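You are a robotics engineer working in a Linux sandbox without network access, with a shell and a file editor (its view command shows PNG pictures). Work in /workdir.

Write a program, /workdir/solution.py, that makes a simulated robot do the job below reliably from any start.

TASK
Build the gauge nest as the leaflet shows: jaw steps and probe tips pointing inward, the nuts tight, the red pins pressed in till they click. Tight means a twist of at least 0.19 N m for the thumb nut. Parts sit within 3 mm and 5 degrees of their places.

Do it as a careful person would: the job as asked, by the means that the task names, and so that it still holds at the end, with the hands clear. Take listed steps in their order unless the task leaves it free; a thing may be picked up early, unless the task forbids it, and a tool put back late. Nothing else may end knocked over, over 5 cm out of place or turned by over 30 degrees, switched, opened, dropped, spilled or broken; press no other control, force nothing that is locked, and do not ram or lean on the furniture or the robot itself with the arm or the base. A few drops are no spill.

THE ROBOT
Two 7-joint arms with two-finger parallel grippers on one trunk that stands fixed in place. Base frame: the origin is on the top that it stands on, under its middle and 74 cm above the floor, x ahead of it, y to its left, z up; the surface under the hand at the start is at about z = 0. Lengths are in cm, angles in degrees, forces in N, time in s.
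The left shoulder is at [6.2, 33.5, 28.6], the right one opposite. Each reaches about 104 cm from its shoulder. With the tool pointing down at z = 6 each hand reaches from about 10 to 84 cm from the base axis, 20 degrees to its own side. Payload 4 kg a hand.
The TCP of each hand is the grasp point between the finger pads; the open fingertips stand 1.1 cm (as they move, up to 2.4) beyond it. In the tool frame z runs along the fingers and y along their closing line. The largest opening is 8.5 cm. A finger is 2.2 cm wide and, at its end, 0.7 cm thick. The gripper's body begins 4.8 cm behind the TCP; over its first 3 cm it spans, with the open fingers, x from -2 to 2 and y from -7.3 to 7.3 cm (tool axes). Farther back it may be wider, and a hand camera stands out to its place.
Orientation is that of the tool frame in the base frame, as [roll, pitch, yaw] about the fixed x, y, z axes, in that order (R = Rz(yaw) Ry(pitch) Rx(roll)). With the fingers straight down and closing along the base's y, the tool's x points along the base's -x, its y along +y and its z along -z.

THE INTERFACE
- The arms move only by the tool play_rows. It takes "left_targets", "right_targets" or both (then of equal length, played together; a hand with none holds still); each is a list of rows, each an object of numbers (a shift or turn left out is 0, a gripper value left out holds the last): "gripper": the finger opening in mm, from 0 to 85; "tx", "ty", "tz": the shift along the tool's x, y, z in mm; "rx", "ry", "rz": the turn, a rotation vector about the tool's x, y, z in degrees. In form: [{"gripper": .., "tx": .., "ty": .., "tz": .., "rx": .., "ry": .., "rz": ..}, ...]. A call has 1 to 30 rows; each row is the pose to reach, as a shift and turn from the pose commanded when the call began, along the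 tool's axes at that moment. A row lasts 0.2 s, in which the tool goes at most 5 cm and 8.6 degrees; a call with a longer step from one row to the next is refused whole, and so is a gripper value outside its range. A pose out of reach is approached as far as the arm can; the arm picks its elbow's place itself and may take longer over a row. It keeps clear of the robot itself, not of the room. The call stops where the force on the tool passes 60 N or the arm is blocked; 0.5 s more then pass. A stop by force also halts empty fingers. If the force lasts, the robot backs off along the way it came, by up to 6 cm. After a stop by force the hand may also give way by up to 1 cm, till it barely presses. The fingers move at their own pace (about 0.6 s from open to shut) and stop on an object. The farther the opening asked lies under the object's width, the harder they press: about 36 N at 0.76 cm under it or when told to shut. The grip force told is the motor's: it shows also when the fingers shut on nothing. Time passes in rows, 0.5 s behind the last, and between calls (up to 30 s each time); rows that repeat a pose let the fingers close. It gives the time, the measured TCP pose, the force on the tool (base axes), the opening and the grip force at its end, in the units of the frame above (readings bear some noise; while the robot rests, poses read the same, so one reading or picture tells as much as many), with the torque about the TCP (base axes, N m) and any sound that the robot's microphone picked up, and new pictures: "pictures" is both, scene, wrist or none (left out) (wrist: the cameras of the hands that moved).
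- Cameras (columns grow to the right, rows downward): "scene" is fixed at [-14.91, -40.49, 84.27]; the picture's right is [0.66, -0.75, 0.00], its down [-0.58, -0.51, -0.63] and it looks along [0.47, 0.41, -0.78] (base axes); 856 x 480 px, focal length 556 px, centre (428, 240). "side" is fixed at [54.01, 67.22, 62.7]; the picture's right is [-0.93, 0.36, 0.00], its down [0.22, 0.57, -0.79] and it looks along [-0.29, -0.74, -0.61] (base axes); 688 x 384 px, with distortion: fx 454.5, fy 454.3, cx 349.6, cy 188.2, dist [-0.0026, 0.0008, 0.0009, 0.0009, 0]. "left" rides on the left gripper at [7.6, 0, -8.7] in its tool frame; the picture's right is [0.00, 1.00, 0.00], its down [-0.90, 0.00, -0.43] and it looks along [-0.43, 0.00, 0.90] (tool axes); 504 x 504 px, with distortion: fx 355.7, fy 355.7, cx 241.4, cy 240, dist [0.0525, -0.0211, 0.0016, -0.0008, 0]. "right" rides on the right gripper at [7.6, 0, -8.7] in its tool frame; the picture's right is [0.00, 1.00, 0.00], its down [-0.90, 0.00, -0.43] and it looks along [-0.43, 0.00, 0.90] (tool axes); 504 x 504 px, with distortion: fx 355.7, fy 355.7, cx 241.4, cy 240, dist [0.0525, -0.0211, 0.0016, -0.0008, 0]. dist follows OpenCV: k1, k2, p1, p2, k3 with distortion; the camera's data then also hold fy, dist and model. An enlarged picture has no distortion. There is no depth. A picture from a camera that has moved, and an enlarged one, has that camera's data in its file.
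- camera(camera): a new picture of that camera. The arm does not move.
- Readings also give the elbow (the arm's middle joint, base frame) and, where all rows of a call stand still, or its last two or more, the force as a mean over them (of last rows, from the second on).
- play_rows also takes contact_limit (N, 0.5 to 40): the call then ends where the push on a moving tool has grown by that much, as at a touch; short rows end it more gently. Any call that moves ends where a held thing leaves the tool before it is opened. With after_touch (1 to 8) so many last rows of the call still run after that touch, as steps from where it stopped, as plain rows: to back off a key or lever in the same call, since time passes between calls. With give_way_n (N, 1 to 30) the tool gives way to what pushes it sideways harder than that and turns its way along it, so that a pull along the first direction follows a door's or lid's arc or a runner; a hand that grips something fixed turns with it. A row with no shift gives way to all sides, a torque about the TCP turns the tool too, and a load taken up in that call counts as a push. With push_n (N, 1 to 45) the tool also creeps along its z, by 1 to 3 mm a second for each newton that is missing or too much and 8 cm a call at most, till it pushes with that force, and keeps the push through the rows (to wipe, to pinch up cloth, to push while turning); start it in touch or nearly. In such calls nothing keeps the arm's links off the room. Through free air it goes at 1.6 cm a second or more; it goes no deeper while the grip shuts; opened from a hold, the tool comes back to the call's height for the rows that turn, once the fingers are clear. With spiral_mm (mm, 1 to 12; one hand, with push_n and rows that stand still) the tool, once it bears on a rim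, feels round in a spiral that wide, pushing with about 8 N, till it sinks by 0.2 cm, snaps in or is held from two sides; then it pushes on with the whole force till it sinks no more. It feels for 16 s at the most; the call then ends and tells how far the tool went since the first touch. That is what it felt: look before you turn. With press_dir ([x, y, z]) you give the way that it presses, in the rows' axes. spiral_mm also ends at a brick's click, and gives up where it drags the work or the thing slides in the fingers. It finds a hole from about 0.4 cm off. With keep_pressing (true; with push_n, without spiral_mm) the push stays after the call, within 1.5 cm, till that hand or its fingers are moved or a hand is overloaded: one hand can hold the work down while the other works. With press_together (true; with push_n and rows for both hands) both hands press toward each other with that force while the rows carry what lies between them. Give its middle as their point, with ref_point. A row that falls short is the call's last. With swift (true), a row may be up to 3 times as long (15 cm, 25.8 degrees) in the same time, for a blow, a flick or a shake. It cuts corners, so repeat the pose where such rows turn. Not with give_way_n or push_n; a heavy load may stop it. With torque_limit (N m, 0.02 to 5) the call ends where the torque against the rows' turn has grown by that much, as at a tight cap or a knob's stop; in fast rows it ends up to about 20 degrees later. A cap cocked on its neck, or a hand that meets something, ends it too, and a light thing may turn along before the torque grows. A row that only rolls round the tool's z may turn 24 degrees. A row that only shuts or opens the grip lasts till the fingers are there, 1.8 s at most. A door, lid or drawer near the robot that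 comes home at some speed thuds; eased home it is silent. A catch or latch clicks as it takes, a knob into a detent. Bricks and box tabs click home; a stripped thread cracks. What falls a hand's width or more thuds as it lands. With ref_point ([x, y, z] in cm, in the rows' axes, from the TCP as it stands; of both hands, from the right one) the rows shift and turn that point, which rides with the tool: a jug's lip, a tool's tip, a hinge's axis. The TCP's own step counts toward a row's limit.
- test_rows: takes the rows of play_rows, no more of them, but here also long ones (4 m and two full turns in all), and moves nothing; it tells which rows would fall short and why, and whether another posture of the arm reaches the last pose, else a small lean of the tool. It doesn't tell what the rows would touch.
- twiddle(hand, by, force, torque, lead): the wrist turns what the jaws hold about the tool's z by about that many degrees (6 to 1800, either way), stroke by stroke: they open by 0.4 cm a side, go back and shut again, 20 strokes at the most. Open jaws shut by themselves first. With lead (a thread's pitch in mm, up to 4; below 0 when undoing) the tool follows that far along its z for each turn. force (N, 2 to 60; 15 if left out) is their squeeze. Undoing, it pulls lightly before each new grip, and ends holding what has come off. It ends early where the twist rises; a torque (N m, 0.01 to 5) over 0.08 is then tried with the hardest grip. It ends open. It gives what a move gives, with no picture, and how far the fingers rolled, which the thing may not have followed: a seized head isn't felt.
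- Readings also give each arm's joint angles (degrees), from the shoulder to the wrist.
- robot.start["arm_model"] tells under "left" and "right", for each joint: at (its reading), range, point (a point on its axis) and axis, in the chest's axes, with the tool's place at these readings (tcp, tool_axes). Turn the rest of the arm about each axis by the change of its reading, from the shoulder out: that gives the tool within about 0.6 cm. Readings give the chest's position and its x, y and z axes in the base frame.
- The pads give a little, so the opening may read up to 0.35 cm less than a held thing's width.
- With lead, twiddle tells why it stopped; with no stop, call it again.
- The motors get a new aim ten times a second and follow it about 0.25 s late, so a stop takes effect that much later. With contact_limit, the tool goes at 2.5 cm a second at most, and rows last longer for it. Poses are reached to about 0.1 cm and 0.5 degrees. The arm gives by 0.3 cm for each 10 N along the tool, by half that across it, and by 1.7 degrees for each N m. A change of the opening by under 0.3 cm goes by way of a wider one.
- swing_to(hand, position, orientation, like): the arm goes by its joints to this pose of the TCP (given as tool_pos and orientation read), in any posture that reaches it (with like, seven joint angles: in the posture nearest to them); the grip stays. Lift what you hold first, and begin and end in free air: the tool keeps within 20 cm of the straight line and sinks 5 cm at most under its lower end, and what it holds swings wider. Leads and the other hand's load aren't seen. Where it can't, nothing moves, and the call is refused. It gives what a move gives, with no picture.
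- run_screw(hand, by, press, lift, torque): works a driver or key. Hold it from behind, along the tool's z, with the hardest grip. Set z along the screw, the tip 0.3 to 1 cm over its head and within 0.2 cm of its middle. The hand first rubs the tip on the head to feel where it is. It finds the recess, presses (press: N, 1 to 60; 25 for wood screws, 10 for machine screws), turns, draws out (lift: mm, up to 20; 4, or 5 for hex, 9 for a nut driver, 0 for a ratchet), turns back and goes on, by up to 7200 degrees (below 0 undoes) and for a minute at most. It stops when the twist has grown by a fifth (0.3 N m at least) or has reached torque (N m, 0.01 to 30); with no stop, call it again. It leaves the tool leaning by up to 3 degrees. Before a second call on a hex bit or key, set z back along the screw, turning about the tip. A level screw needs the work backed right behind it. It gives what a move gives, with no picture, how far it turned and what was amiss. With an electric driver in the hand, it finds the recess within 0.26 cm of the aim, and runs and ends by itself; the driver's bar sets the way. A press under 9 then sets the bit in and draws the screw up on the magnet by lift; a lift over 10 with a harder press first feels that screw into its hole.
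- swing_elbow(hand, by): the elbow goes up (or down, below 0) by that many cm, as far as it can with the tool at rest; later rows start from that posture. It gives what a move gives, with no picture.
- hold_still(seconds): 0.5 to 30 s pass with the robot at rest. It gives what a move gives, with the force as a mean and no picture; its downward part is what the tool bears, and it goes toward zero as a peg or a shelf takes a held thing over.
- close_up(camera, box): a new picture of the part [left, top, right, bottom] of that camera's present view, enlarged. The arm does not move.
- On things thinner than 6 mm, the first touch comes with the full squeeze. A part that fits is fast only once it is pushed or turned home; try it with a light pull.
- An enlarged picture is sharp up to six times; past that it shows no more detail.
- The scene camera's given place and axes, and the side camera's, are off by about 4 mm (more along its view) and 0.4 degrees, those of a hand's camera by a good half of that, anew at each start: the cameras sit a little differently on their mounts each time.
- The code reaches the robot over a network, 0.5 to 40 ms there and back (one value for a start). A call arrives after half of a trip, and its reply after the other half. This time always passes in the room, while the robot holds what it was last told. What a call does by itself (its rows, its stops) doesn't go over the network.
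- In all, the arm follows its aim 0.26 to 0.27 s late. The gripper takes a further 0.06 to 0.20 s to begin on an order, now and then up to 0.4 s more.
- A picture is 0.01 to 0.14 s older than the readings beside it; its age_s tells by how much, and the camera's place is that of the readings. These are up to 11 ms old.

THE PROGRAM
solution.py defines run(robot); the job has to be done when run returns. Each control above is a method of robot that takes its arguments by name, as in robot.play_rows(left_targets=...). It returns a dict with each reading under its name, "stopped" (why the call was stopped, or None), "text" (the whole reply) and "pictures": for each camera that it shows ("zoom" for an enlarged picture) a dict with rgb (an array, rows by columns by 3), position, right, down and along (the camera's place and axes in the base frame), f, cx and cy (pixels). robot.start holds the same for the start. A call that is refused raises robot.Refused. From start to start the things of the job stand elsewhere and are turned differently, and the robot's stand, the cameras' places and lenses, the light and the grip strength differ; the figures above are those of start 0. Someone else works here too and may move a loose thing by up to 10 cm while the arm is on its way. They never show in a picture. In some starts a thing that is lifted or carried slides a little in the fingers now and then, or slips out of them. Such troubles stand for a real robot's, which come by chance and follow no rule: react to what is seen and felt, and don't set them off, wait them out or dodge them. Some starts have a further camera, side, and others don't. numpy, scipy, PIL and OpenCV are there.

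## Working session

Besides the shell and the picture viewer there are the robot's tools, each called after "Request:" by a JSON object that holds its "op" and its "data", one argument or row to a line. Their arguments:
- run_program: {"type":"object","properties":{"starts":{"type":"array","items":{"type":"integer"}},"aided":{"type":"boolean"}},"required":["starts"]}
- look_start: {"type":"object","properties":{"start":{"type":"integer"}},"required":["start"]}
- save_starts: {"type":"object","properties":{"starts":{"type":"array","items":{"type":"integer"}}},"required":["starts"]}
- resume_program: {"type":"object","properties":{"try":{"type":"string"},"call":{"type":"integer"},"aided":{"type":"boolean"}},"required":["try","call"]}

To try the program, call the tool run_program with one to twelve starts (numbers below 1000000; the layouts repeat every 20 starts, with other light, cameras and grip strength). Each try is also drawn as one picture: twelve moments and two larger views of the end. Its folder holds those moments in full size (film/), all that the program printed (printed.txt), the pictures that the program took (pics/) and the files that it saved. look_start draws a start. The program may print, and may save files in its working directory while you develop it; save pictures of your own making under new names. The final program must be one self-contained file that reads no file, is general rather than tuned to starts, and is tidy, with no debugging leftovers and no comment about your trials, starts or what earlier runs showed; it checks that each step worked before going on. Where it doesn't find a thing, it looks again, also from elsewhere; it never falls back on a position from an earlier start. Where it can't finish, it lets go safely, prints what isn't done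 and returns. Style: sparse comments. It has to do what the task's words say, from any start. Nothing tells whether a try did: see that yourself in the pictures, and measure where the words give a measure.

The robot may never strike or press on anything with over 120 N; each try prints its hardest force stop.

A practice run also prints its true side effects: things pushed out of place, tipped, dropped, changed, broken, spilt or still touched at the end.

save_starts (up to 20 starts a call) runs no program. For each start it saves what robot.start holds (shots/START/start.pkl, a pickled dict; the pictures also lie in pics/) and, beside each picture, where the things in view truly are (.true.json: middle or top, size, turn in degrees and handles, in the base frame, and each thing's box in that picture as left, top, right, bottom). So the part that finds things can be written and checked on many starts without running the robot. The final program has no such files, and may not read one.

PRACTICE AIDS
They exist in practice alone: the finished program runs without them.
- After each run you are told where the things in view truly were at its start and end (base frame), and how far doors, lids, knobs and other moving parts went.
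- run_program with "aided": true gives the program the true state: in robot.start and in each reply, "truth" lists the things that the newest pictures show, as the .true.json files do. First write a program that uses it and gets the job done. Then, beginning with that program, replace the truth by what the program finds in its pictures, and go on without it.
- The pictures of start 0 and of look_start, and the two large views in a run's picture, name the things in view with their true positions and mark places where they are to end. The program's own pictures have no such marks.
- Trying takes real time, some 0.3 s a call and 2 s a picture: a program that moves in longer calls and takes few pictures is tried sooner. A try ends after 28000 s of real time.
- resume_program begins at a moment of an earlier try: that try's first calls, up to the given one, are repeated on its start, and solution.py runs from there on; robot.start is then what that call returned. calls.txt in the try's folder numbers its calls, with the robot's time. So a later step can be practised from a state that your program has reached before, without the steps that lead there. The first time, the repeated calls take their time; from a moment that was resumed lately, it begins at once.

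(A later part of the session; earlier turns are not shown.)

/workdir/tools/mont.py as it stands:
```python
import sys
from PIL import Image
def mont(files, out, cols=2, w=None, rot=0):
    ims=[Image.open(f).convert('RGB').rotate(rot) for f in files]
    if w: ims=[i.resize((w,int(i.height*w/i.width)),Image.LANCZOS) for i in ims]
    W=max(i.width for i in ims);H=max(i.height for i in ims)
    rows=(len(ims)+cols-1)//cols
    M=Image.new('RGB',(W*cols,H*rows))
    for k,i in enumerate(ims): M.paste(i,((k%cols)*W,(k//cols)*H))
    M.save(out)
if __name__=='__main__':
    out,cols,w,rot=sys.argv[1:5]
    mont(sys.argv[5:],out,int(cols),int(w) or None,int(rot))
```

View /workdir/v/a.png

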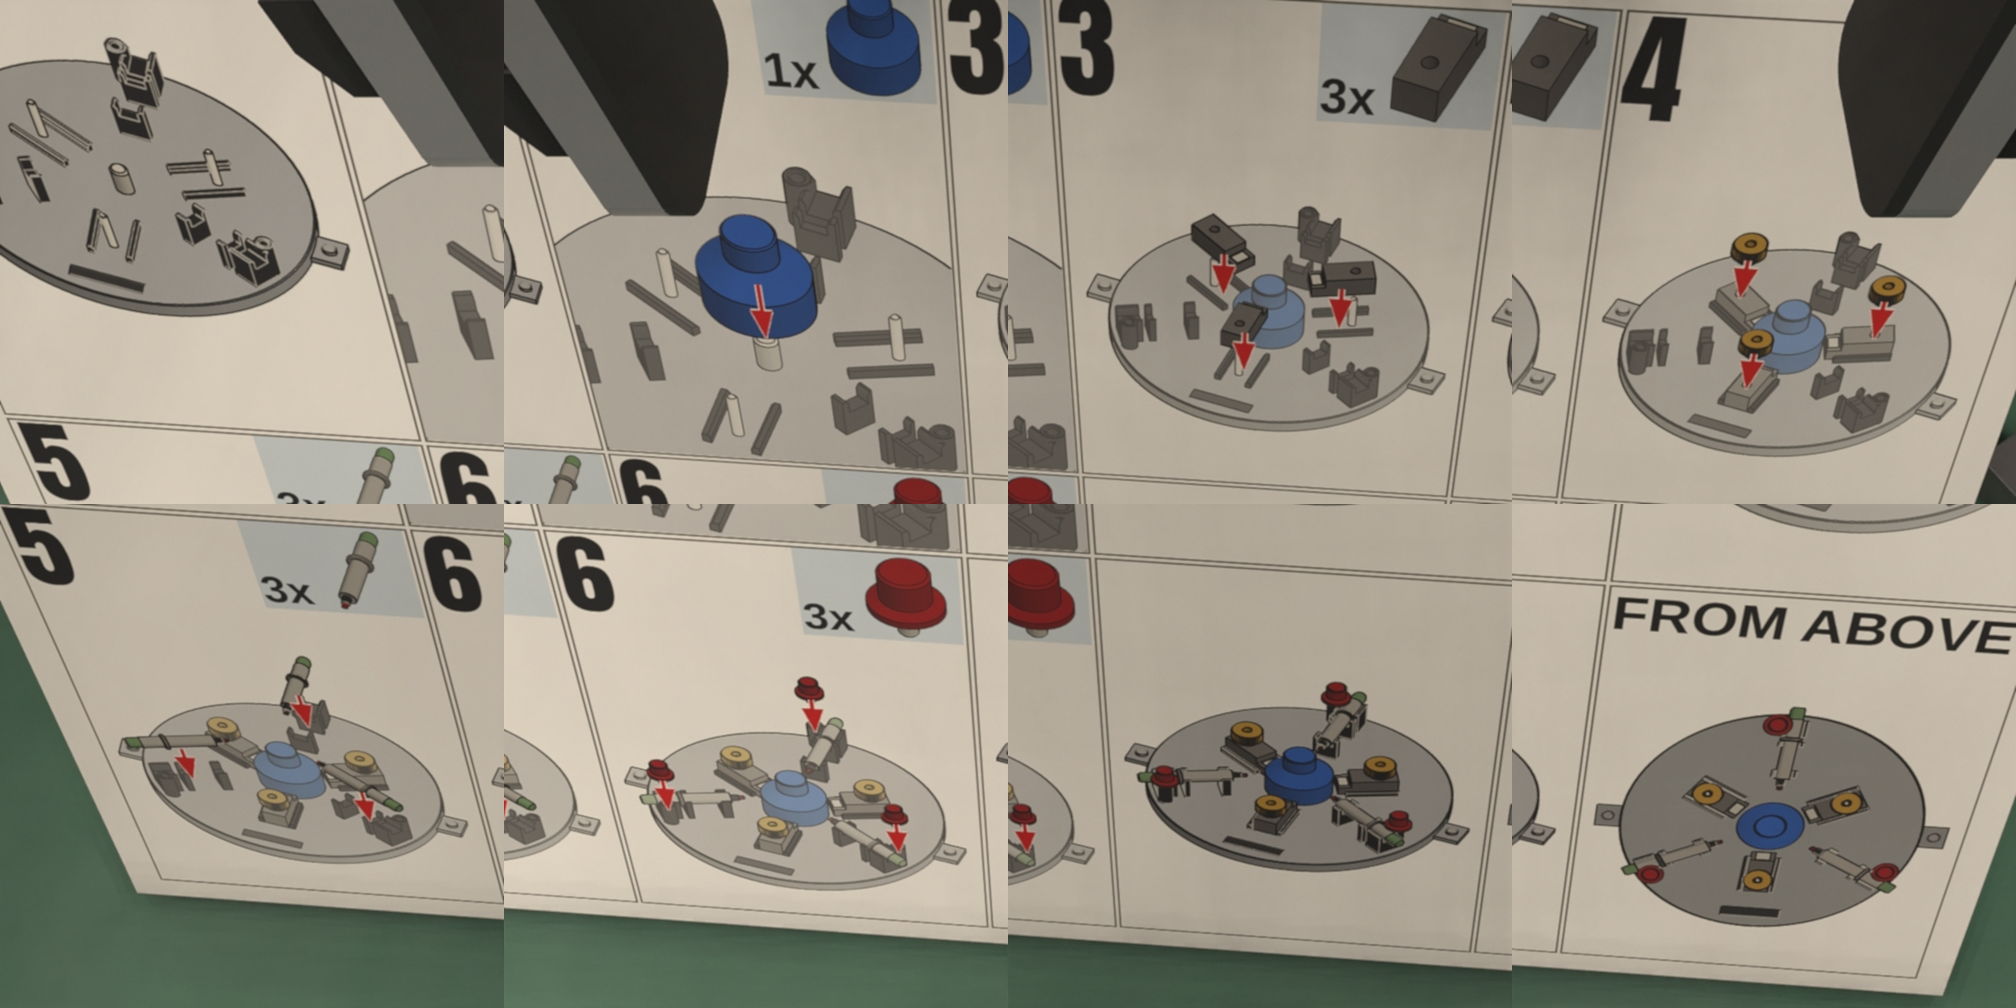

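View /workdir/v/b.png

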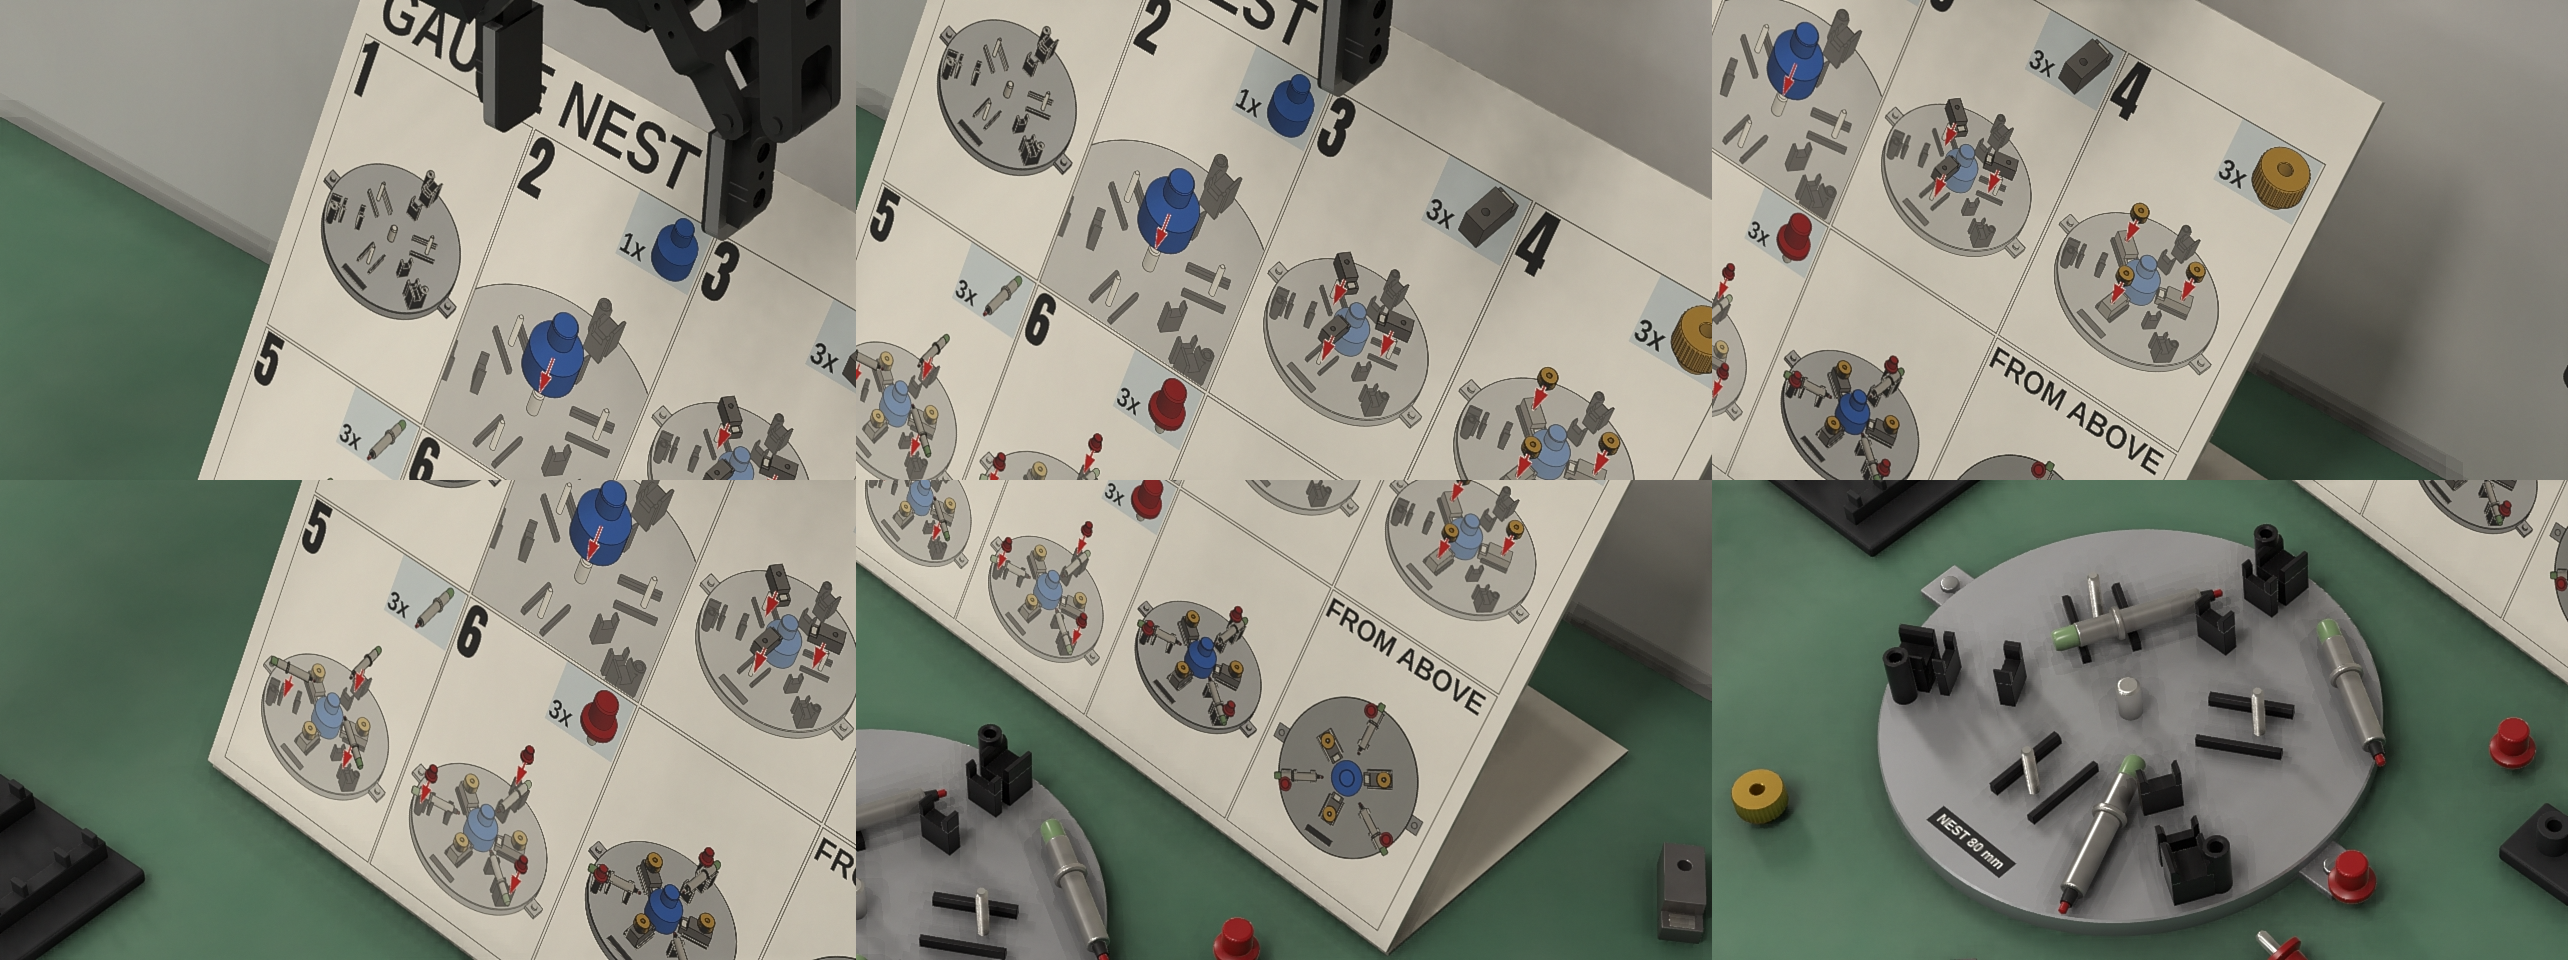

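```bash
cd /workdir; python3 - <<'EOF'
import json,pickle,numpy as np
for s in range(20):
    st=pickle.load(open(f'shots/{s}/start.pkl','rb'))
    th={}
    for c in st['pictures']:
        for t in json.load(open(f'shots/{s}/pics/000_{c}.true.json'))['things']:
            th[(t['name'],tuple(t['centre']))]=t
    print('---',s,list(st['pictures']),st['left_tool_pos'],st['right_tool_pos'],st['chest position'], st['pictures']['scene']['position'])
    for k in sorted(th):
        t=th[k]; print('   ',t['name'],t['centre'],t['size'],'yaw',t['yaw'],'tilt',t['tilt'])
EOF
```

```text
--- 0 ['scene', 'right', 'left', 'side'] [45.38, 7.38, 36.17] [45.09, -30.33, 27.83] [-0.0, -0.01, 28.58] [-14.91 -40.49  84.27]
    centring cone [42.3, -24.6, 2.6] [5.4, 5.4, 5.2] yaw 179.0 tilt 0
    gauge probe [21.5, 8.4, 2.0] [8.8, 1.7, 1.7] yaw 22.0 tilt 3
    gauge probe [31.9, 16.2, 2.4] [8.8, 1.7, 1.7] yaw 154.0 tilt 0
    gauge probe [35.5, 5.3, 2.0] [8.8, 1.7, 1.7] yaw 60.0 tilt 10
    leaflet [54.5, 12.8, 13.3] [42.0, 19.3, 26.5] yaw -94.0 tilt 0
    locking pin [22.6, -2.0, 1.1] [2.2, 2.2, 3.0] yaw 176.0 tilt 105
    locking pin [27.5, -1.8, 1.5] [2.2, 2.2, 3.0] yaw 3.0 tilt 0
    locking pin [38.3, -2.4, 1.5] [2.2, 2.2, 3.0] yaw 128.0 tilt 0
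    pin stand [35.5, -11.5, 1.3] [12.4, 3.6, 2.5] yaw -90.0 tilt 0
    stepped jaw [10.9, 6.7, 0.9] [4.8, 2.0, 1.8] yaw 46.0 tilt 0
    stepped jaw [16.4, -6.5, 0.9] [4.8, 2.0, 1.8] yaw -162.0 tilt 0
    stepped jaw [55.8, -16.2, 0.9] [4.8, 2.0, 1.8] yaw 33.0 tilt 0
    thumb nut [12.4, -23.6, 0.9] [2.5, 2.4, 1.7] yaw 26.0 tilt 0
    thumb nut [12.8, 22.4, 0.9] [2.5, 2.4, 1.7] yaw 26.0 tilt 0
    thumb nut [16.8, -15.3, 0.9] [2.5, 2.4, 1.7] yaw -75.0 tilt 0
--- 1 ['scene', 'right', 'left', 'side'] [44.09, 13.02, 26.02] [50.04, -40.74, 29.34] [0.0, -0.01, 28.58] [29.33 70.24 84.23]
    centring cone [18.1, -34.1, 2.6] [5.4, 5.4, 5.2] yaw -176.0 tilt 0
    gauge probe [21.9, 16.6, 0.8] [8.8, 1.7, 1.7] yaw -119.0 tilt 10
    gauge probe [25.5, 27.5, 0.8] [8.8, 1.7, 1.7] yaw -31.0 tilt 10
    gauge probe [31.9, 37.3, 0.8] [8.8, 1.7, 1.7] yaw 124.0 tilt 10
    leaflet [62.6, 11.8, 13.3] [42.0, 19.3, 26.5] yaw -91.0 tilt 0
    locking pin [29.7, 10.7, 2.7] [2.2, 2.2, 3.0] yaw -84.0 tilt 0
    locking pin [48.0, 8.5, 1.5] [2.2, 2.2, 3.0] yaw -103.0 tilt 0
    locking pin [50.6, 4.3, 1.1] [2.2, 2.2, 3.0] yaw -46.0 tilt 105
    pin stand [43.9, -7.3, 1.3] [12.4, 3.6, 2.5] yaw -125.0 tilt 0
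    probe rest [41.0, 33.0, 1.3] [11.0, 12.4, 2.5] yaw -87.0 tilt 0
    stepped jaw [15.6, -9.5, 0.9] [4.8, 2.0, 1.8] yaw -136.0 tilt 0
    stepped jaw [35.3, -31.8, 0.9] [4.8, 2.0, 1.8] yaw 175.0 tilt 0
    stepped jaw [43.9, -35.9, 0.9] [4.8, 2.0, 1.8] yaw 142.0 tilt 0
    thumb nut [16.9, -20.4, 0.9] [2.5, 2.4, 1.7] yaw -118.0 tilt 0
    thumb nut [24.0, -12.5, 0.9] [2.5, 2.4, 1.7] yaw 155.0 tilt 0
    thumb nut [41.6, -16.6, 0.9] [2.5, 2.4, 1.7] yaw 5.0 tilt 0
--- 2 ['scene', 'right', 'left', 'side'] [45.96, 2.05, 36.15] [47.4, -52.28, 27.23] [-0.0, -0.0, 28.57] [25.15 68.69 61.74]
    centring cone [49.3, -29.1, 2.6] [5.4, 5.4, 5.2] yaw -177.0 tilt 0
    gauge probe [30.0, 16.8, 1.4] [8.8, 1.7, 1.7] yaw 73.0 tilt 132
    gauge probe [43.7, 28.3, 1.2] [8.8, 1.7, 1.7] yaw 2.0 tilt 20
    gauge probe [45.3, 8.1, 1.5] [8.8, 1.7, 1.7] yaw 59.0 tilt 93
    leaflet [60.9, 3.0, 13.3] [42.0, 19.3, 26.5] yaw -90.0 tilt 0
    locking pin [31.5, -20.1, 1.5] [2.2, 2.2, 3.0] yaw -89.0 tilt 0
    locking pin [40.1, 0.4, 2.7] [2.2, 2.2, 3.0] yaw -68.0 tilt 0
    locking pin [50.5, -0.5, 1.5] [2.2, 2.2, 3.0] yaw -138.0 tilt 129
    pin stand [40.5, -21.5, 1.3] [12.4, 3.6, 2.5] yaw -90.0 tilt 0
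    stepped jaw [9.9, -25.4, 0.9] [4.8, 2.0, 1.8] yaw 94.0 tilt 0
    stepped jaw [17.1, -0.6, 0.9] [4.8, 2.0, 1.8] yaw -125.0 tilt 0
    stepped jaw [24.5, -36.6, 0.9] [4.8, 2.0, 1.8] yaw -39.0 tilt 0
    thumb nut [33.5, -36.3, 0.9] [2.5, 2.4, 1.7] yaw -122.0 tilt 0
    thumb nut [47.0, -15.3, 0.9] [2.5, 2.4, 1.7] yaw -46.0 tilt 0
    thumb nut [56.0, -21.8, 0.9] [2.5, 2.4, 1.7] yaw -54.0 tilt 0
--- 3 ['scene', 'right', 'left', 'side'] [44.87, 10.08, 30.8] [52.45, -28.54, 26.66] [-0.02, 0.0, 28.59] [ 26.96 -81.01  65.78]
    centring cone [25.9, -39.0, 2.6] [5.4, 5.4, 5.2] yaw 93.0 tilt 0
    gauge probe [28.8, 37.1, 0.8] [8.8, 1.7, 1.7] yaw -90.0 tilt 10
    gauge probe [44.6, -1.8, 1.1] [8.8, 1.7, 1.7] yaw 169.0 tilt 71
    gauge probe [45.3, 38.5, 1.4] [8.8, 1.7, 1.7] yaw -156.0 tilt 16
    leaflet [61.5, 11.9, 13.3] [42.0, 19.3, 26.5] yaw -89.0 tilt 0
    locking pin [17.0, 0.9, 1.5] [2.2, 2.2, 3.0] yaw 171.0 tilt 0
    locking pin [19.7, 5.5, 1.5] [2.2, 2.2, 3.0] yaw 55.0 tilt 0
    locking pin [26.8, 12.6, 2.7] [2.2, 2.2, 3.0] yaw -130.0 tilt 0
    pin stand [40.5, -16.5, 1.3] [12.4, 3.6, 2.5] yaw -90.0 tilt 0
    probe rest [38.7, 33.3, 1.3] [11.0, 12.4, 2.5] yaw -93.0 tilt 0
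    stepped jaw [22.9, -19.7, 0.9] [4.8, 2.0, 1.8] yaw -163.0 tilt 0
    stepped jaw [46.2, -27.8, 0.9] [4.8, 2.0, 1.8] yaw -39.0 tilt 0
    stepped jaw [46.9, -13.6, 0.9] [4.8, 2.0, 1.8] yaw 104.0 tilt 0
    thumb nut [13.7, -30.9, 0.9] [2.5, 2.4, 1.7] yaw 176.0 tilt 0
    thumb nut [14.7, -14.4, 0.9] [2.5, 2.4, 1.7] yaw 17.0 tilt 0
    thumb nut [21.2, -4.3, 0.9] [2.5, 2.4, 1.7] yaw -32.0 tilt 0
--- 4 ['scene', 'right', 'left', 'side'] [42.58, 17.3, 30.1] [41.11, -20.55, 35.79] [-0.0, -0.02, 28.59] [ -3.42 -45.02  88.37]
    centring cone [15.0, -17.9, 2.6] [5.4, 5.4, 5.2] yaw 161.0 tilt 0
    gauge probe [31.1, 14.4, 2.2] [8.8, 1.7, 1.7] yaw -45.0 tilt 5
    gauge probe [32.5, 35.2, 0.8] [8.8, 1.7, 1.7] yaw 175.0 tilt 10
    gauge probe [39.2, 9.9, 2.0] [8.8, 1.7, 1.7] yaw -89.0 tilt 3
    leaflet [61.5, 27.5, 13.3] [42.0, 19.3, 26.5] yaw -89.0 tilt 0
    locking pin [22.7, -2.2, 1.5] [2.2, 2.2, 3.0] yaw 75.0 tilt 0
    locking pin [29.1, -11.2, 1.5] [2.2, 2.2, 3.0] yaw 101.0 tilt 0
    locking pin [41.3, 27.9, 1.5] [2.2, 2.2, 3.0] yaw -87.0 tilt 0
    pin stand [40.5, -6.5, 1.3] [12.4, 3.6, 2.5] yaw -90.0 tilt 0
    probe rest [38.0, 41.5, 1.3] [11.0, 12.4, 2.5] yaw -90.0 tilt 0
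    stepped jaw [20.9, 6.3, 0.9] [4.8, 2.0, 1.8] yaw 58.0 tilt 0
    stepped jaw [40.4, -19.4, 0.9] [4.8, 2.0, 1.8] yaw 101.0 tilt 0
    stepped jaw [52.6, -8.2, 0.9] [4.8, 2.0, 1.8] yaw -126.0 tilt 0
    thumb nut [11.0, -9.3, 0.9] [2.5, 2.4, 1.7] yaw 146.0 tilt 0
    thumb nut [31.7, -2.1, 0.9] [2.5, 2.4, 1.7] yaw -110.0 tilt 0
    thumb nut [43.8, 32.5, 0.9] [2.5, 2.4, 1.7] yaw -139.0 tilt 0
--- 5 ['scene', 'right', 'left', 'side'] [43.21, 32.9, 31.05] [37.52, -2.72, 34.36] [0.0, -0.0, 28.57] [ 42.44 -59.27  66.56]
    centring cone [23.2, -11.1, 2.6] [5.4, 5.4, 5.2] yaw -104.0 tilt 0
    gauge probe [23.1, 13.9, 2.0] [8.8, 1.7, 1.7] yaw -59.0 tilt 81
    gauge probe [23.8, 38.0, 0.8] [8.8, 1.7, 1.7] yaw 110.0 tilt 10
    gauge probe [40.6, 29.3, 0.8] [8.8, 1.7, 1.7] yaw -52.0 tilt 10
    leaflet [60.8, 19.5, 13.3] [42.0, 19.3, 26.5] yaw -90.0 tilt 0
    locking pin [21.3, -2.0, 1.5] [2.2, 2.2, 3.0] yaw 148.0 tilt 0
    locking pin [46.7, 0.5, 1.5] [2.2, 2.2, 3.0] yaw 96.0 tilt 0
    locking pin [47.3, 15.2, 1.5] [2.2, 2.2, 3.0] yaw -109.0 tilt 0
    pin stand [40.5, -6.5, 1.3] [12.4, 3.6, 2.5] yaw -90.0 tilt 0
    probe rest [38.0, 41.5, 1.3] [11.0, 12.4, 2.5] yaw -90.0 tilt 0
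    stepped jaw [6.2, -7.9, 0.9] [4.8, 2.0, 1.8] yaw 127.0 tilt 0
    stepped jaw [16.8, 19.6, 0.9] [4.8, 2.0, 1.8] yaw -23.0 tilt 0
    stepped jaw [50.4, -6.2, 0.9] [4.8, 2.0, 1.8] yaw 126.0 tilt 0
    thumb nut [10.0, -17.9, 0.9] [2.5, 2.4, 1.7] yaw -67.0 tilt 0
    thumb nut [16.5, 12.3, 0.9] [2.5, 2.4, 1.7] yaw -153.0 tilt 0
    thumb nut [37.7, -22.4, 0.9] [2.5, 2.4, 1.7] yaw 171.0 tilt 0
--- 6 ['scene', 'right', 'left', 'side'] [45.17, 8.6, 28.94] [41.52, -19.77, 34.39] [0.0, -0.01, 28.58] [ 51.55 -64.7   84.2 ]
    centring cone [34.6, -40.4, 2.6] [5.4, 5.4, 5.2] yaw -83.0 tilt 0
    gauge probe [40.3, 1.1, 2.0] [8.8, 1.7, 1.7] yaw -95.0 tilt 13
    gauge probe [43.8, 13.3, 1.8] [8.8, 1.7, 1.7] yaw -155.0 tilt 164
    gauge probe [47.7, 28.3, 0.8] [8.8, 1.7, 1.7] yaw -88.0 tilt 10
    leaflet [62.4, 10.8, 13.3] [42.0, 19.3, 26.5] yaw -90.0 tilt 0
    locking pin [23.6, 1.0, 2.7] [2.2, 2.2, 3.0] yaw -50.0 tilt 0
    locking pin [32.3, -17.4, 1.1] [2.2, 2.2, 3.0] yaw 93.0 tilt 105
    locking pin [36.1, -22.7, 1.5] [2.2, 2.2, 3.0] yaw 76.0 tilt 0
    pin stand [40.5, -16.5, 1.3] [12.4, 3.6, 2.5] yaw -90.0 tilt 0
    probe rest [38.0, 31.5, 1.3] [11.0, 12.4, 2.5] yaw -90.0 tilt 0
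    stepped jaw [12.8, -21.6, 0.9] [4.8, 2.0, 1.8] yaw 83.0 tilt 0
    stepped jaw [33.0, -13.7, 0.9] [4.8, 2.0, 1.8] yaw -33.0 tilt 0
    stepped jaw [49.3, -18.7, 0.9] [4.8, 2.0, 1.8] yaw -41.0 tilt 0
    thumb nut [10.6, -7.5, 0.9] [2.5, 2.4, 1.7] yaw 178.0 tilt 0
    thumb nut [20.2, -6.7, 0.9] [2.5, 2.4, 1.7] yaw 111.0 tilt 0
    thumb nut [40.7, -3.9, 0.9] [2.5, 2.4, 1.7] yaw 110.0 tilt 0
--- 7 ['scene', 'right', 'left', 'side'] [39.58, 23.46, 34.39] [36.7, -8.27, 35.2] [0.0, 0.01, 28.56] [36.78 75.77 79.49]
    centring cone [27.3, -12.4, 2.6] [5.4, 5.4, 5.2] yaw -83.0 tilt 0
    gauge probe [18.2, 17.9, 1.2] [8.8, 1.7, 1.7] yaw -18.0 tilt 71
    gauge probe [25.4, 35.0, 0.8] [8.8, 1.7, 1.7] yaw 171.0 tilt 10
    gauge probe [39.2, 32.1, 0.8] [8.8, 1.7, 1.7] yaw 125.0 tilt 27
    leaflet [59.2, 14.4, 13.3] [42.0, 19.3, 26.5] yaw -85.0 tilt 0
    locking pin [22.9, 7.7, 1.5] [2.2, 2.2, 3.0] yaw -123.0 tilt 0
    locking pin [26.7, 1.4, 1.5] [2.2, 2.2, 3.0] yaw -126.0 tilt 0
    locking pin [44.5, -3.2, 1.5] [2.2, 2.2, 3.0] yaw -164.0 tilt 0
    pin stand [40.5, -6.5, 1.3] [12.4, 3.6, 2.5] yaw -90.0 tilt 0
    probe rest [38.0, 41.5, 1.3] [11.0, 12.4, 2.5] yaw -90.0 tilt 0
    stepped jaw [9.7, -3.7, 0.9] [4.8, 2.0, 1.8] yaw 82.0 tilt 0
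    stepped jaw [19.9, 1.3, 0.9] [4.8, 2.0, 1.8] yaw -12.0 tilt 0
    stepped jaw [52.3, -11.4, 0.9] [4.8, 2.0, 1.8] yaw -160.0 tilt 0
    thumb nut [37.8, -22.8, 0.9] [2.5, 2.4, 1.7] yaw -158.0 tilt 0
    thumb nut [40.3, 5.4, 0.9] [2.5, 2.4, 1.7] yaw 24.0 tilt 0
    thumb nut [53.0, -23.1, 0.9] [2.5, 2.4, 1.7] yaw 43.0 tilt 0
--- 8 ['scene', 'right', 'left', 'side'] [43.56, 14.72, 26.26] [37.06, -27.2, 32.82] [-0.01, 0.01, 28.6] [20.32 71.06 67.29]
    centring cone [42.7, -31.1, 2.6] [5.4, 5.4, 5.2] yaw 40.0 tilt 0
    gauge probe [21.7, 27.6, 0.8] [8.8, 1.7, 1.7] yaw 24.0 tilt 27
    gauge probe [33.7, 0.6, 2.0] [8.8, 1.7, 1.7] yaw -49.0 tilt 10
    gauge probe [47.7, 28.3, 0.8] [8.8, 1.7, 1.7] yaw -85.0 tilt 63
    leaflet [61.2, 10.1, 13.3] [42.0, 19.3, 26.5] yaw -94.0 tilt 0
    locking pin [19.1, 8.2, 1.5] [2.2, 2.2, 3.0] yaw 57.0 tilt 0
    locking pin [21.4, 1.8, 1.5] [2.2, 2.2, 3.0] yaw 65.0 tilt 0
    locking pin [34.9, -26.0, 1.5] [2.2, 2.2, 3.0] yaw -69.0 tilt 0
    pin stand [40.5, -16.5, 1.3] [12.4, 3.6, 2.5] yaw -90.0 tilt 0
    probe rest [39.0, 28.1, 1.3] [11.0, 12.4, 2.5] yaw -107.0 tilt 0
    stepped jaw [27.5, -19.1, 0.9] [4.8, 2.0, 1.8] yaw 66.0 tilt 0
    stepped jaw [28.9, -32.3, 0.9] [4.8, 2.0, 1.8] yaw 128.0 tilt 0
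    stepped jaw [49.1, -18.8, 0.9] [4.8, 2.0, 1.8] yaw 81.0 tilt 0
    thumb nut [16.6, -26.1, 0.9] [2.5, 2.4, 1.7] yaw -113.0 tilt 0
    thumb nut [26.1, -12.0, 0.9] [2.5, 2.4, 1.7] yaw -84.0 tilt 0
    thumb nut [32.6, -15.1, 0.9] [2.5, 2.4, 1.7] yaw -91.0 tilt 0
--- 9 ['scene', 'right', 'left', 'side'] [45.88, 3.0, 36.15] [46.59, -28.05, 28.77] [-0.0, 0.01, 28.58] [40.08 69.   71.22]
    centring cone [48.6, -37.4, 2.6] [5.4, 5.4, 5.2] yaw -118.0 tilt 0
    gauge probe [27.4, 24.0, 0.8] [8.8, 1.7, 1.7] yaw 60.0 tilt 10
    gauge probe [30.1, 11.6, 0.8] [8.8, 1.7, 1.7] yaw 43.0 tilt 27
    gauge probe [42.6, 13.0, 0.8] [8.8, 1.7, 1.7] yaw -176.0 tilt 153
    leaflet [60.3, -5.2, 13.3] [42.0, 19.3, 26.5] yaw -84.0 tilt 0
    locking pin [31.8, -32.7, 1.5] [2.2, 2.2, 3.0] yaw -127.0 tilt 0
    locking pin [37.6, 0.1, 2.7] [2.2, 2.2, 3.0] yaw 71.0 tilt 0
    locking pin [43.6, -9.5, 1.5] [2.2, 2.2, 3.0] yaw 15.0 tilt 0
    pin stand [40.5, -26.5, 1.3] [12.4, 3.6, 2.5] yaw -90.0 tilt 0
    probe rest [38.0, 21.5, 1.3] [11.0, 12.4, 2.5] yaw -90.0 tilt 0
    stepped jaw [2.5, -24.3, 0.9] [4.8, 2.0, 1.8] yaw 26.0 tilt 0
    stepped jaw [14.0, 1.6, 0.9] [4.8, 2.0, 1.8] yaw 26.0 tilt 0
    stepped jaw [24.0, -13.6, 0.9] [4.8, 2.0, 1.8] yaw 95.0 tilt 0
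    thumb nut [17.3, -10.7, 0.9] [2.5, 2.4, 1.7] yaw 158.0 tilt 0
    thumb nut [27.7, -21.7, 0.9] [2.5, 2.4, 1.7] yaw -30.0 tilt 0
    thumb nut [38.9, -16.7, 0.9] [2.5, 2.4, 1.7] yaw 12.0 tilt 0
--- 10 ['scene', 'right', 'left', 'side'] [43.98, 13.44, 25.39] [54.06, -39.4, 25.45] [0.01, 0.0, 28.58] [-27.25  61.78 126.53]
    centring cone [48.0, -24.4, 2.6] [5.4, 5.4, 5.2] yaw -133.0 tilt 0
    gauge probe [39.3, 9.7, 2.0] [8.8, 1.7, 1.7] yaw 124.0 tilt 10
    gauge probe [45.9, 30.8, 0.8] [8.8, 1.7, 1.7] yaw -113.0 tilt 10
    gauge probe [47.7, 19.3, 0.8] [8.8, 1.7, 1.7] yaw -71.0 tilt 10
    leaflet [62.2, 5.1, 13.3] [42.0, 19.3, 26.5] yaw -89.0 tilt 0
    locking pin [22.0, -11.1, 1.5] [2.2, 2.2, 3.0] yaw 33.0 tilt 0
    locking pin [26.6, -30.1, 1.5] [2.2, 2.2, 3.0] yaw 69.0 tilt 0
    locking pin [35.7, -36.9, 1.5] [2.2, 2.2, 3.0] yaw -30.0 tilt 0
    pin stand [40.5, -21.5, 1.3] [12.4, 3.6, 2.5] yaw -90.0 tilt 0
    probe rest [37.2, 26.9, 1.3] [11.0, 12.4, 2.5] yaw -91.0 tilt 0
    stepped jaw [15.3, -30.5, 0.9] [4.8, 2.0, 1.8] yaw 79.0 tilt 0
    stepped jaw [25.8, -18.9, 0.9] [4.8, 2.0, 1.8] yaw -168.0 tilt 0
    stepped jaw [47.3, -5.1, 0.9] [4.8, 2.0, 1.8] yaw 56.0 tilt 0
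    thumb nut [5.2, -10.5, 0.9] [2.5, 2.4, 1.7] yaw -39.0 tilt 0
    thumb nut [31.4, -28.2, 0.9] [2.5, 2.4, 1.7] yaw -154.0 tilt 0
    thumb nut [46.3, -13.7, 0.9] [2.5, 2.4, 1.7] yaw -62.0 tilt 0
--- 11 ['scene', 'right', 'left', 'side'] [51.26, 17.99, 25.84] [46.59, -28.06, 29.4] [-0.01, 0.0, 28.58] [-23.51  38.81  91.04]
    centring cone [23.5, -7.6, 2.6] [5.4, 5.4, 5.2] yaw 104.0 tilt 0
    gauge probe [25.8, 21.5, 0.8] [8.8, 1.7, 1.7] yaw 63.0 tilt 10
    gauge probe [34.0, 11.2, 2.1] [8.8, 1.7, 1.7] yaw 23.0 tilt 11
    gauge probe [35.1, 25.1, 0.8] [8.8, 1.7, 1.7] yaw -31.0 tilt 27
    leaflet [61.8, 6.3, 13.3] [42.0, 19.3, 26.5] yaw -89.0 tilt 0
    locking pin [17.4, -17.5, 1.5] [2.2, 2.2, 3.0] yaw -72.0 tilt 0
    locking pin [30.2, -1.0, 2.7] [2.2, 2.2, 3.0] yaw -132.0 tilt 0
    locking pin [47.4, 3.8, 1.5] [2.2, 2.2, 3.0] yaw -13.0 tilt 0
    pin stand [40.5, -16.5, 1.3] [12.4, 3.6, 2.5] yaw -90.0 tilt 0
    probe rest [40.0, 31.1, 1.3] [11.0, 12.4, 2.5] yaw -108.0 tilt 0
    stepped jaw [5.4, -17.8, 0.9] [4.8, 2.0, 1.8] yaw 144.0 tilt 0
    stepped jaw [9.3, 2.5, 0.9] [4.8, 2.0, 1.8] yaw -35.0 tilt 0
    stepped jaw [43.7, -5.0, 0.9] [4.8, 2.0, 1.8] yaw 69.0 tilt 0
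    thumb nut [20.4, -24.2, 0.9] [2.5, 2.4, 1.7] yaw -97.0 tilt 0
    thumb nut [37.3, -29.7, 0.9] [2.5, 2.4, 1.7] yaw 135.0 tilt 0
    thumb nut [53.9, -23.4, 0.9] [2.5, 2.4, 1.7] yaw -106.0 tilt 0
--- 12 ['scene', 'right', 'left', 'side'] [49.0, 23.51, 25.83] [43.42, -15.08, 25.76] [-0.0, 0.0, 28.57] [-14.45 -35.61  87.17]
    centring cone [20.7, -24.0, 2.6] [5.4, 5.4, 5.2] yaw -164.0 tilt 0
    gauge probe [14.8, 23.2, 0.8] [8.8, 1.7, 1.7] yaw -63.0 tilt 10
    gauge probe [30.8, 29.4, 0.8] [8.8, 1.7, 1.7] yaw -29.0 tilt 10
    gauge probe [32.9, 4.2, 2.0] [8.8, 1.7, 1.7] yaw 45.0 tilt 99
    leaflet [56.7, 18.3, 13.3] [42.0, 19.3, 26.5] yaw -91.0 tilt 0
    locking pin [11.2, 1.3, 1.5] [2.2, 2.2, 3.0] yaw -26.0 tilt 0
    locking pin [15.8, 9.9, 1.5] [2.2, 2.2, 3.0] yaw -82.0 tilt 0
    locking pin [16.8, -0.1, 1.5] [2.2, 2.2, 3.0] yaw 88.0 tilt 0
    pin stand [35.5, -11.5, 1.3] [12.4, 3.6, 2.5] yaw -90.0 tilt 0
    probe rest [33.0, 39.0, 1.3] [11.0, 12.4, 2.5] yaw -56.0 tilt 0
    stepped jaw [12.6, -16.1, 0.9] [4.8, 2.0, 1.8] yaw 165.0 tilt 0
    stepped jaw [27.8, -12.0, 0.9] [4.8, 2.0, 1.8] yaw 135.0 tilt 0
    stepped jaw [29.4, -21.9, 0.9] [4.8, 2.0, 1.8] yaw -128.0 tilt 0
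    thumb nut [17.0, 4.6, 0.9] [2.5, 2.4, 1.7] yaw -23.0 tilt 0
    thumb nut [40.1, 18.4, 0.9] [2.5, 2.4, 1.7] yaw 10.0 tilt 0
    thumb nut [40.8, -1.1, 0.9] [2.5, 2.4, 1.7] yaw -94.0 tilt 0
--- 13 ['scene', 'right', 'left', 'side'] [44.07, 13.16, 34.52] [43.43, -15.08, 31.5] [0.01, 0.01, 28.58] [-31.59 -45.78 109.92]
    centring cone [25.3, -16.5, 2.6] [5.4, 5.4, 5.2] yaw 79.0 tilt 0
    gauge probe [26.7, 44.6, 0.8] [8.8, 1.7, 1.7] yaw -32.0 tilt 10
    gauge probe [30.3, 15.0, 2.0] [8.8, 1.7, 1.7] yaw -5.0 tilt 73
    gauge probe [45.2, 13.7, 1.5] [8.8, 1.7, 1.7] yaw -132.0 tilt 33
    leaflet [62.1, 18.4, 13.3] [42.0, 19.3, 26.5] yaw -91.0 tilt 0
    locking pin [19.2, -5.6, 1.5] [2.2, 2.2, 3.0] yaw 38.0 tilt 0
    locking pin [20.6, 5.3, 1.5] [2.2, 2.2, 3.0] yaw 120.0 tilt 0
    locking pin [27.4, -24.3, 1.5] [2.2, 2.2, 3.0] yaw 53.0 tilt 0
    pin stand [40.5, -6.5, 1.3] [12.4, 3.6, 2.5] yaw -90.0 tilt 0
    probe rest [38.0, 41.5, 1.3] [11.0, 12.4, 2.5] yaw -90.0 tilt 0
    stepped jaw [13.1, -7.8, 0.9] [4.8, 2.0, 1.8] yaw 10.0 tilt 0
    stepped jaw [47.2, 11.1, 0.9] [4.8, 2.0, 1.8] yaw 150.0 tilt 0
    stepped jaw [51.4, -14.4, 0.9] [4.8, 2.0, 1.8] yaw -114.0 tilt 0
    thumb nut [16.6, -21.2, 0.9] [2.5, 2.4, 1.7] yaw -45.0 tilt 0
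    thumb nut [34.7, -13.2, 0.9] [2.5, 2.4, 1.7] yaw -95.0 tilt 0
    thumb nut [35.4, -0.8, 0.9] [2.5, 2.4, 1.7] yaw -95.0 tilt 0
--- 14 ['scene', 'right', 'left', 'side'] [50.22, 37.54, 27.39] [43.73, -14.28, 29.46] [-0.0, -0.0, 28.58] [ -4.5  -34.29  87.9 ]
    centring cone [25.2, 3.1, 2.6] [5.4, 5.4, 5.2] yaw -48.0 tilt 0
    gauge probe [22.4, 19.3, 2.2] [8.8, 1.7, 1.7] yaw -180.0 tilt 5
    gauge probe [38.0, 49.6, 0.8] [8.8, 1.7, 1.7] yaw -165.0 tilt 10
    gauge probe [41.5, 13.1, 2.0] [8.8, 1.7, 1.7] yaw 107.0 tilt 10
    leaflet [60.9, 18.0, 13.3] [42.0, 19.3, 26.5] yaw -90.0 tilt 0
    locking pin [28.9, -19.8, 1.5] [2.2, 2.2, 3.0] yaw -175.0 tilt 0
    locking pin [48.0, 12.1, 1.5] [2.2, 2.2, 3.0] yaw 116.0 tilt 0
    locking pin [50.7, -6.2, 1.5] [2.2, 2.2, 3.0] yaw -31.0 tilt 0
    pin stand [40.5, -6.5, 1.3] [12.4, 3.6, 2.5] yaw -90.0 tilt 0
    probe rest [38.0, 41.5, 1.3] [11.0, 12.4, 2.5] yaw -90.0 tilt 0
    stepped jaw [12.8, -1.7, 0.9] [4.8, 2.0, 1.8] yaw 151.0 tilt 0
    stepped jaw [15.2, 9.4, 0.9] [4.8, 2.0, 1.8] yaw -123.0 tilt 0
    stepped jaw [31.5, -9.4, 0.9] [4.8, 2.0, 1.8] yaw 1.0 tilt 0
    thumb nut [22.3, -9.6, 0.9] [2.5, 2.4, 1.7] yaw -51.0 tilt 0
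    thumb nut [42.2, 3.0, 0.9] [2.5, 2.4, 1.7] yaw -15.0 tilt 0
    thumb nut [52.5, -15.9, 0.9] [2.5, 2.4, 1.7] yaw -163.0 tilt 0
--- 15 ['scene', 'right', 'left', 'side'] [53.74, 7.94, 30.74] [52.87, -41.22, 28.06] [-0.01, 0.0, 28.57] [ 41.21 -70.22  78.96]
    centring cone [28.5, -16.5, 2.6] [5.4, 5.4, 5.2] yaw -154.0 tilt 0
    gauge probe [24.3, 14.6, 2.1] [8.8, 1.7, 1.7] yaw 118.0 tilt 5
    gauge probe [28.2, 27.5, 0.8] [8.8, 1.7, 1.7] yaw -176.0 tilt 10
    gauge probe [37.4, 12.4, 2.0] [8.8, 1.7, 1.7] yaw 123.0 tilt 153
    leaflet [58.4, 13.8, 13.3] [42.0, 19.3, 26.5] yaw -97.0 tilt 0
    locking pin [17.7, -13.1, 1.5] [2.2, 2.2, 3.0] yaw 142.0 tilt 0
    locking pin [35.7, -21.1, 1.5] [2.2, 2.2, 3.0] yaw 62.0 tilt 0
    locking pin [41.6, -27.0, 1.5] [2.2, 2.2, 3.0] yaw 76.0 tilt 0
    pin stand [40.5, -11.5, 1.3] [12.4, 3.6, 2.5] yaw -90.0 tilt 0
    probe rest [38.0, 36.5, 1.3] [11.0, 12.4, 2.5] yaw -90.0 tilt 0
    stepped jaw [9.4, 11.7, 0.9] [4.8, 2.0, 1.8] yaw 70.0 tilt 0
    stepped jaw [33.6, -27.0, 0.9] [4.8, 2.0, 1.8] yaw -158.0 tilt 0
    stepped jaw [58.3, -13.0, 0.9] [4.8, 2.0, 1.8] yaw 86.0 tilt 0
    thumb nut [23.2, 1.4, 0.9] [2.5, 2.4, 1.7] yaw -49.0 tilt 0
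    thumb nut [33.0, -6.7, 0.9] [2.5, 2.4, 1.7] yaw -53.0 tilt 0
    thumb nut [48.0, -20.7, 0.9] [2.5, 2.4, 1.7] yaw 45.0 tilt 0
--- 16 ['scene', 'right', 'left', 'side'] [42.3, 18.03, 35.11] [43.19, -15.73, 34.71] [-0.01, 0.02, 28.58] [-15.73 -41.61  88.61]
    centring cone [8.5, -23.0, 2.6] [5.4, 5.4, 5.2] yaw -43.0 tilt 0
    gauge probe [22.0, 41.6, 0.8] [8.8, 1.7, 1.7] yaw -163.0 tilt 10
    gauge probe [36.7, 9.5, 2.0] [8.8, 1.7, 1.7] yaw -78.0 tilt 10
    gauge probe [42.1, 43.3, 0.9] [8.8, 1.7, 1.7] yaw 53.0 tilt 9
    leaflet [55.0, 14.6, 13.3] [42.0, 19.3, 26.5] yaw -90.0 tilt 0
    locking pin [15.0, -0.5, 1.5] [2.2, 2.2, 3.0] yaw 33.0 tilt 0
    locking pin [29.1, 19.9, 2.7] [2.2, 2.2, 3.0] yaw 144.0 tilt 0
    locking pin [33.5, -20.6, 1.5] [2.2, 2.2, 3.0] yaw 5.0 tilt 0
    pin stand [35.5, -11.5, 1.3] [12.4, 3.6, 2.5] yaw -90.0 tilt 0
    probe rest [33.3, 37.8, 1.3] [11.0, 12.4, 2.5] yaw -91.0 tilt 0
    stepped jaw [9.6, -11.8, 0.9] [4.8, 2.0, 1.8] yaw 23.0 tilt 0
    stepped jaw [10.7, -4.7, 0.9] [4.8, 2.0, 1.8] yaw 2.0 tilt 0
    stepped jaw [45.7, -14.4, 0.9] [4.8, 2.0, 1.8] yaw -14.0 tilt 0
    thumb nut [11.3, 11.5, 0.9] [2.5, 2.4, 1.7] yaw 162.0 tilt 0
    thumb nut [22.8, -26.7, 0.9] [2.5, 2.4, 1.7] yaw -176.0 tilt 0
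    thumb nut [36.7, 1.6, 0.9] [2.5, 2.4, 1.7] yaw 95.0 tilt 0
--- 17 ['scene', 'right', 'left', 'side'] [46.18, 28.69, 28.45] [45.21, -8.46, 27.13] [-0.01, -0.02, 28.58] [-12.35 -37.02  92.48]
    centring cone [45.6, 10.2, 2.6] [5.4, 5.4, 5.2] yaw 66.0 tilt 0
    gauge probe [25.2, 22.3, 2.0] [8.8, 1.7, 1.7] yaw 169.0 tilt 170
    gauge probe [29.1, 33.1, 0.8] [8.8, 1.7, 1.7] yaw -39.0 tilt 169
    gauge probe [42.7, 26.5, 0.8] [8.8, 1.7, 1.7] yaw 129.0 tilt 10
    leaflet [60.8, 17.8, 13.3] [42.0, 19.3, 26.5] yaw -89.0 tilt 0
    locking pin [17.2, -3.8, 1.5] [2.2, 2.2, 3.0] yaw -146.0 tilt 0
    locking pin [21.3, 10.7, 1.5] [2.2, 2.2, 3.0] yaw 158.0 tilt 0
    locking pin [32.3, 20.0, 2.7] [2.2, 2.2, 3.0] yaw -4.0 tilt 0
    pin stand [40.5, -6.5, 1.3] [12.4, 3.6, 2.5] yaw -90.0 tilt 0
    probe rest [38.0, 41.5, 1.3] [11.0, 12.4, 2.5] yaw -90.0 tilt 0
    stepped jaw [13.5, 8.3, 0.9] [4.8, 2.0, 1.8] yaw 28.0 tilt 0
    stepped jaw [14.8, -25.0, 0.9] [4.8, 2.0, 1.8] yaw -48.0 tilt 0
    stepped jaw [26.1, 2.3, 0.9] [4.8, 2.0, 1.8] yaw -19.0 tilt 0
    thumb nut [19.5, -8.7, 0.9] [2.5, 2.4, 1.7] yaw -167.0 tilt 0
    thumb nut [50.2, -10.1, 0.9] [2.5, 2.4, 1.7] yaw 78.0 tilt 0
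    thumb nut [52.1, -22.5, 0.9] [2.5, 2.4, 1.7] yaw -117.0 tilt 0
--- 18 ['scene', 'right', 'left', 'side'] [53.69, 8.56, 27.24] [47.82, -42.42, 30.82] [-0.01, -0.01, 28.56] [53.8  48.07 81.73]
    centring cone [17.2, -13.6, 2.6] [5.4, 5.4, 5.2] yaw 85.0 tilt 0
    gauge probe [26.2, 27.0, 0.8] [8.8, 1.7, 1.7] yaw 29.0 tilt 10
    gauge probe [27.1, 12.5, 0.8] [8.8, 1.7, 1.7] yaw -23.0 tilt 27
    gauge probe [46.1, 24.1, 0.8] [8.8, 1.7, 1.7] yaw 139.0 tilt 10
    leaflet [61.4, -2.2, 13.3] [42.0, 19.3, 26.5] yaw -91.0 tilt 0
    locking pin [25.7, -35.2, 1.5] [2.2, 2.2, 3.0] yaw 130.0 tilt 0
    locking pin [34.3, -13.2, 2.7] [2.2, 2.2, 3.0] yaw -151.0 tilt 0
    locking pin [35.4, 0.3, 2.7] [2.2, 2.2, 3.0] yaw 9.0 tilt 0
    pin stand [40.5, -26.5, 1.3] [12.4, 3.6, 2.5] yaw -90.0 tilt 0
    probe rest [40.8, 17.1, 1.3] [11.0, 12.4, 2.5] yaw -94.0 tilt 0
    stepped jaw [6.1, -13.2, 0.9] [4.8, 2.0, 1.8] yaw 180.0 tilt 0
    stepped jaw [13.7, -3.0, 0.9] [4.8, 2.0, 1.8] yaw -1.0 tilt 0
    stepped jaw [41.3, -14.8, 0.9] [4.8, 2.0, 1.8] yaw 66.0 tilt 0
    thumb nut [13.3, -23.2, 0.9] [2.5, 2.4, 1.7] yaw -160.0 tilt 0
    thumb nut [32.6, -44.9, 0.9] [2.5, 2.4, 1.7] yaw -25.0 tilt 0
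    thumb nut [47.7, -15.4, 0.9] [2.5, 2.4, 1.7] yaw -55.0 tilt 0
--- 19 ['scene', 'right', 'left', 'side'] [43.57, 14.65, 31.14] [47.0, -27.31, 32.39] [0.0, 0.0, 28.6] [29.47 98.25 77.01]
    centring cone [42.9, -24.4, 2.6] [5.4, 5.4, 5.2] yaw -141.0 tilt 0
    gauge probe [20.4, 11.6, 2.0] [8.8, 1.7, 1.7] yaw -18.0 tilt 3
    gauge probe [24.8, 4.4, 2.0] [8.8, 1.7, 1.7] yaw 163.0 tilt 117
    gauge probe [42.7, 21.4, 0.8] [8.8, 1.7, 1.7] yaw 131.0 tilt 158
    leaflet [56.6, 4.9, 13.3] [42.0, 19.3, 26.5] yaw -88.0 tilt 0
    locking pin [14.0, -12.5, 1.5] [2.2, 2.2, 3.0] yaw -24.0 tilt 0
    locking pin [28.1, -1.2, 2.7] [2.2, 2.2, 3.0] yaw 60.0 tilt 0
    locking pin [43.1, -10.6, 1.5] [2.2, 2.2, 3.0] yaw 39.0 tilt 0
    pin stand [35.5, -16.5, 1.3] [12.4, 3.6, 2.5] yaw -90.0 tilt 0
    probe rest [33.0, 31.5, 1.3] [11.0, 12.4, 2.5] yaw -90.0 tilt 0
    stepped jaw [1.9, -20.5, 0.9] [4.8, 2.0, 1.8] yaw -76.0 tilt 0
    stepped jaw [11.0, 4.8, 0.9] [4.8, 2.0, 1.8] yaw -138.0 tilt 0
    stepped jaw [39.3, -3.9, 0.9] [4.8, 2.0, 1.8] yaw -13.0 tilt 0
    thumb nut [20.2, -6.5, 0.9] [2.5, 2.4, 1.7] yaw 177.0 tilt 0
    thumb nut [25.9, -20.1, 0.9] [2.5, 2.4, 1.7] yaw 5.0 tilt 0
    thumb nut [30.3, -39.6, 0.9] [2.5, 2.4, 1.7] yaw -48.0 tilt 0
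```

```bash
cd /workdir; python3 - <<'EOF'
import pickle
from PIL import Image
import sys
sys.path.insert(0,'tools')
from mont import mont
for s in range(20):
    st=pickle.load(open(f'shots/{s}/start.pkl','rb'))
    for c,p in st['pictures'].items():
        Image.fromarray(p['rgb']).save(f'shots/{s}/raw_{c}.png')
for k in range(4):
    mont([f'shots/{s}/raw_scene.png' for s in range(6*k,min(20,6*k+6))],f'v/s{k}.png',2)
EOF
```

```text
(no output)
```

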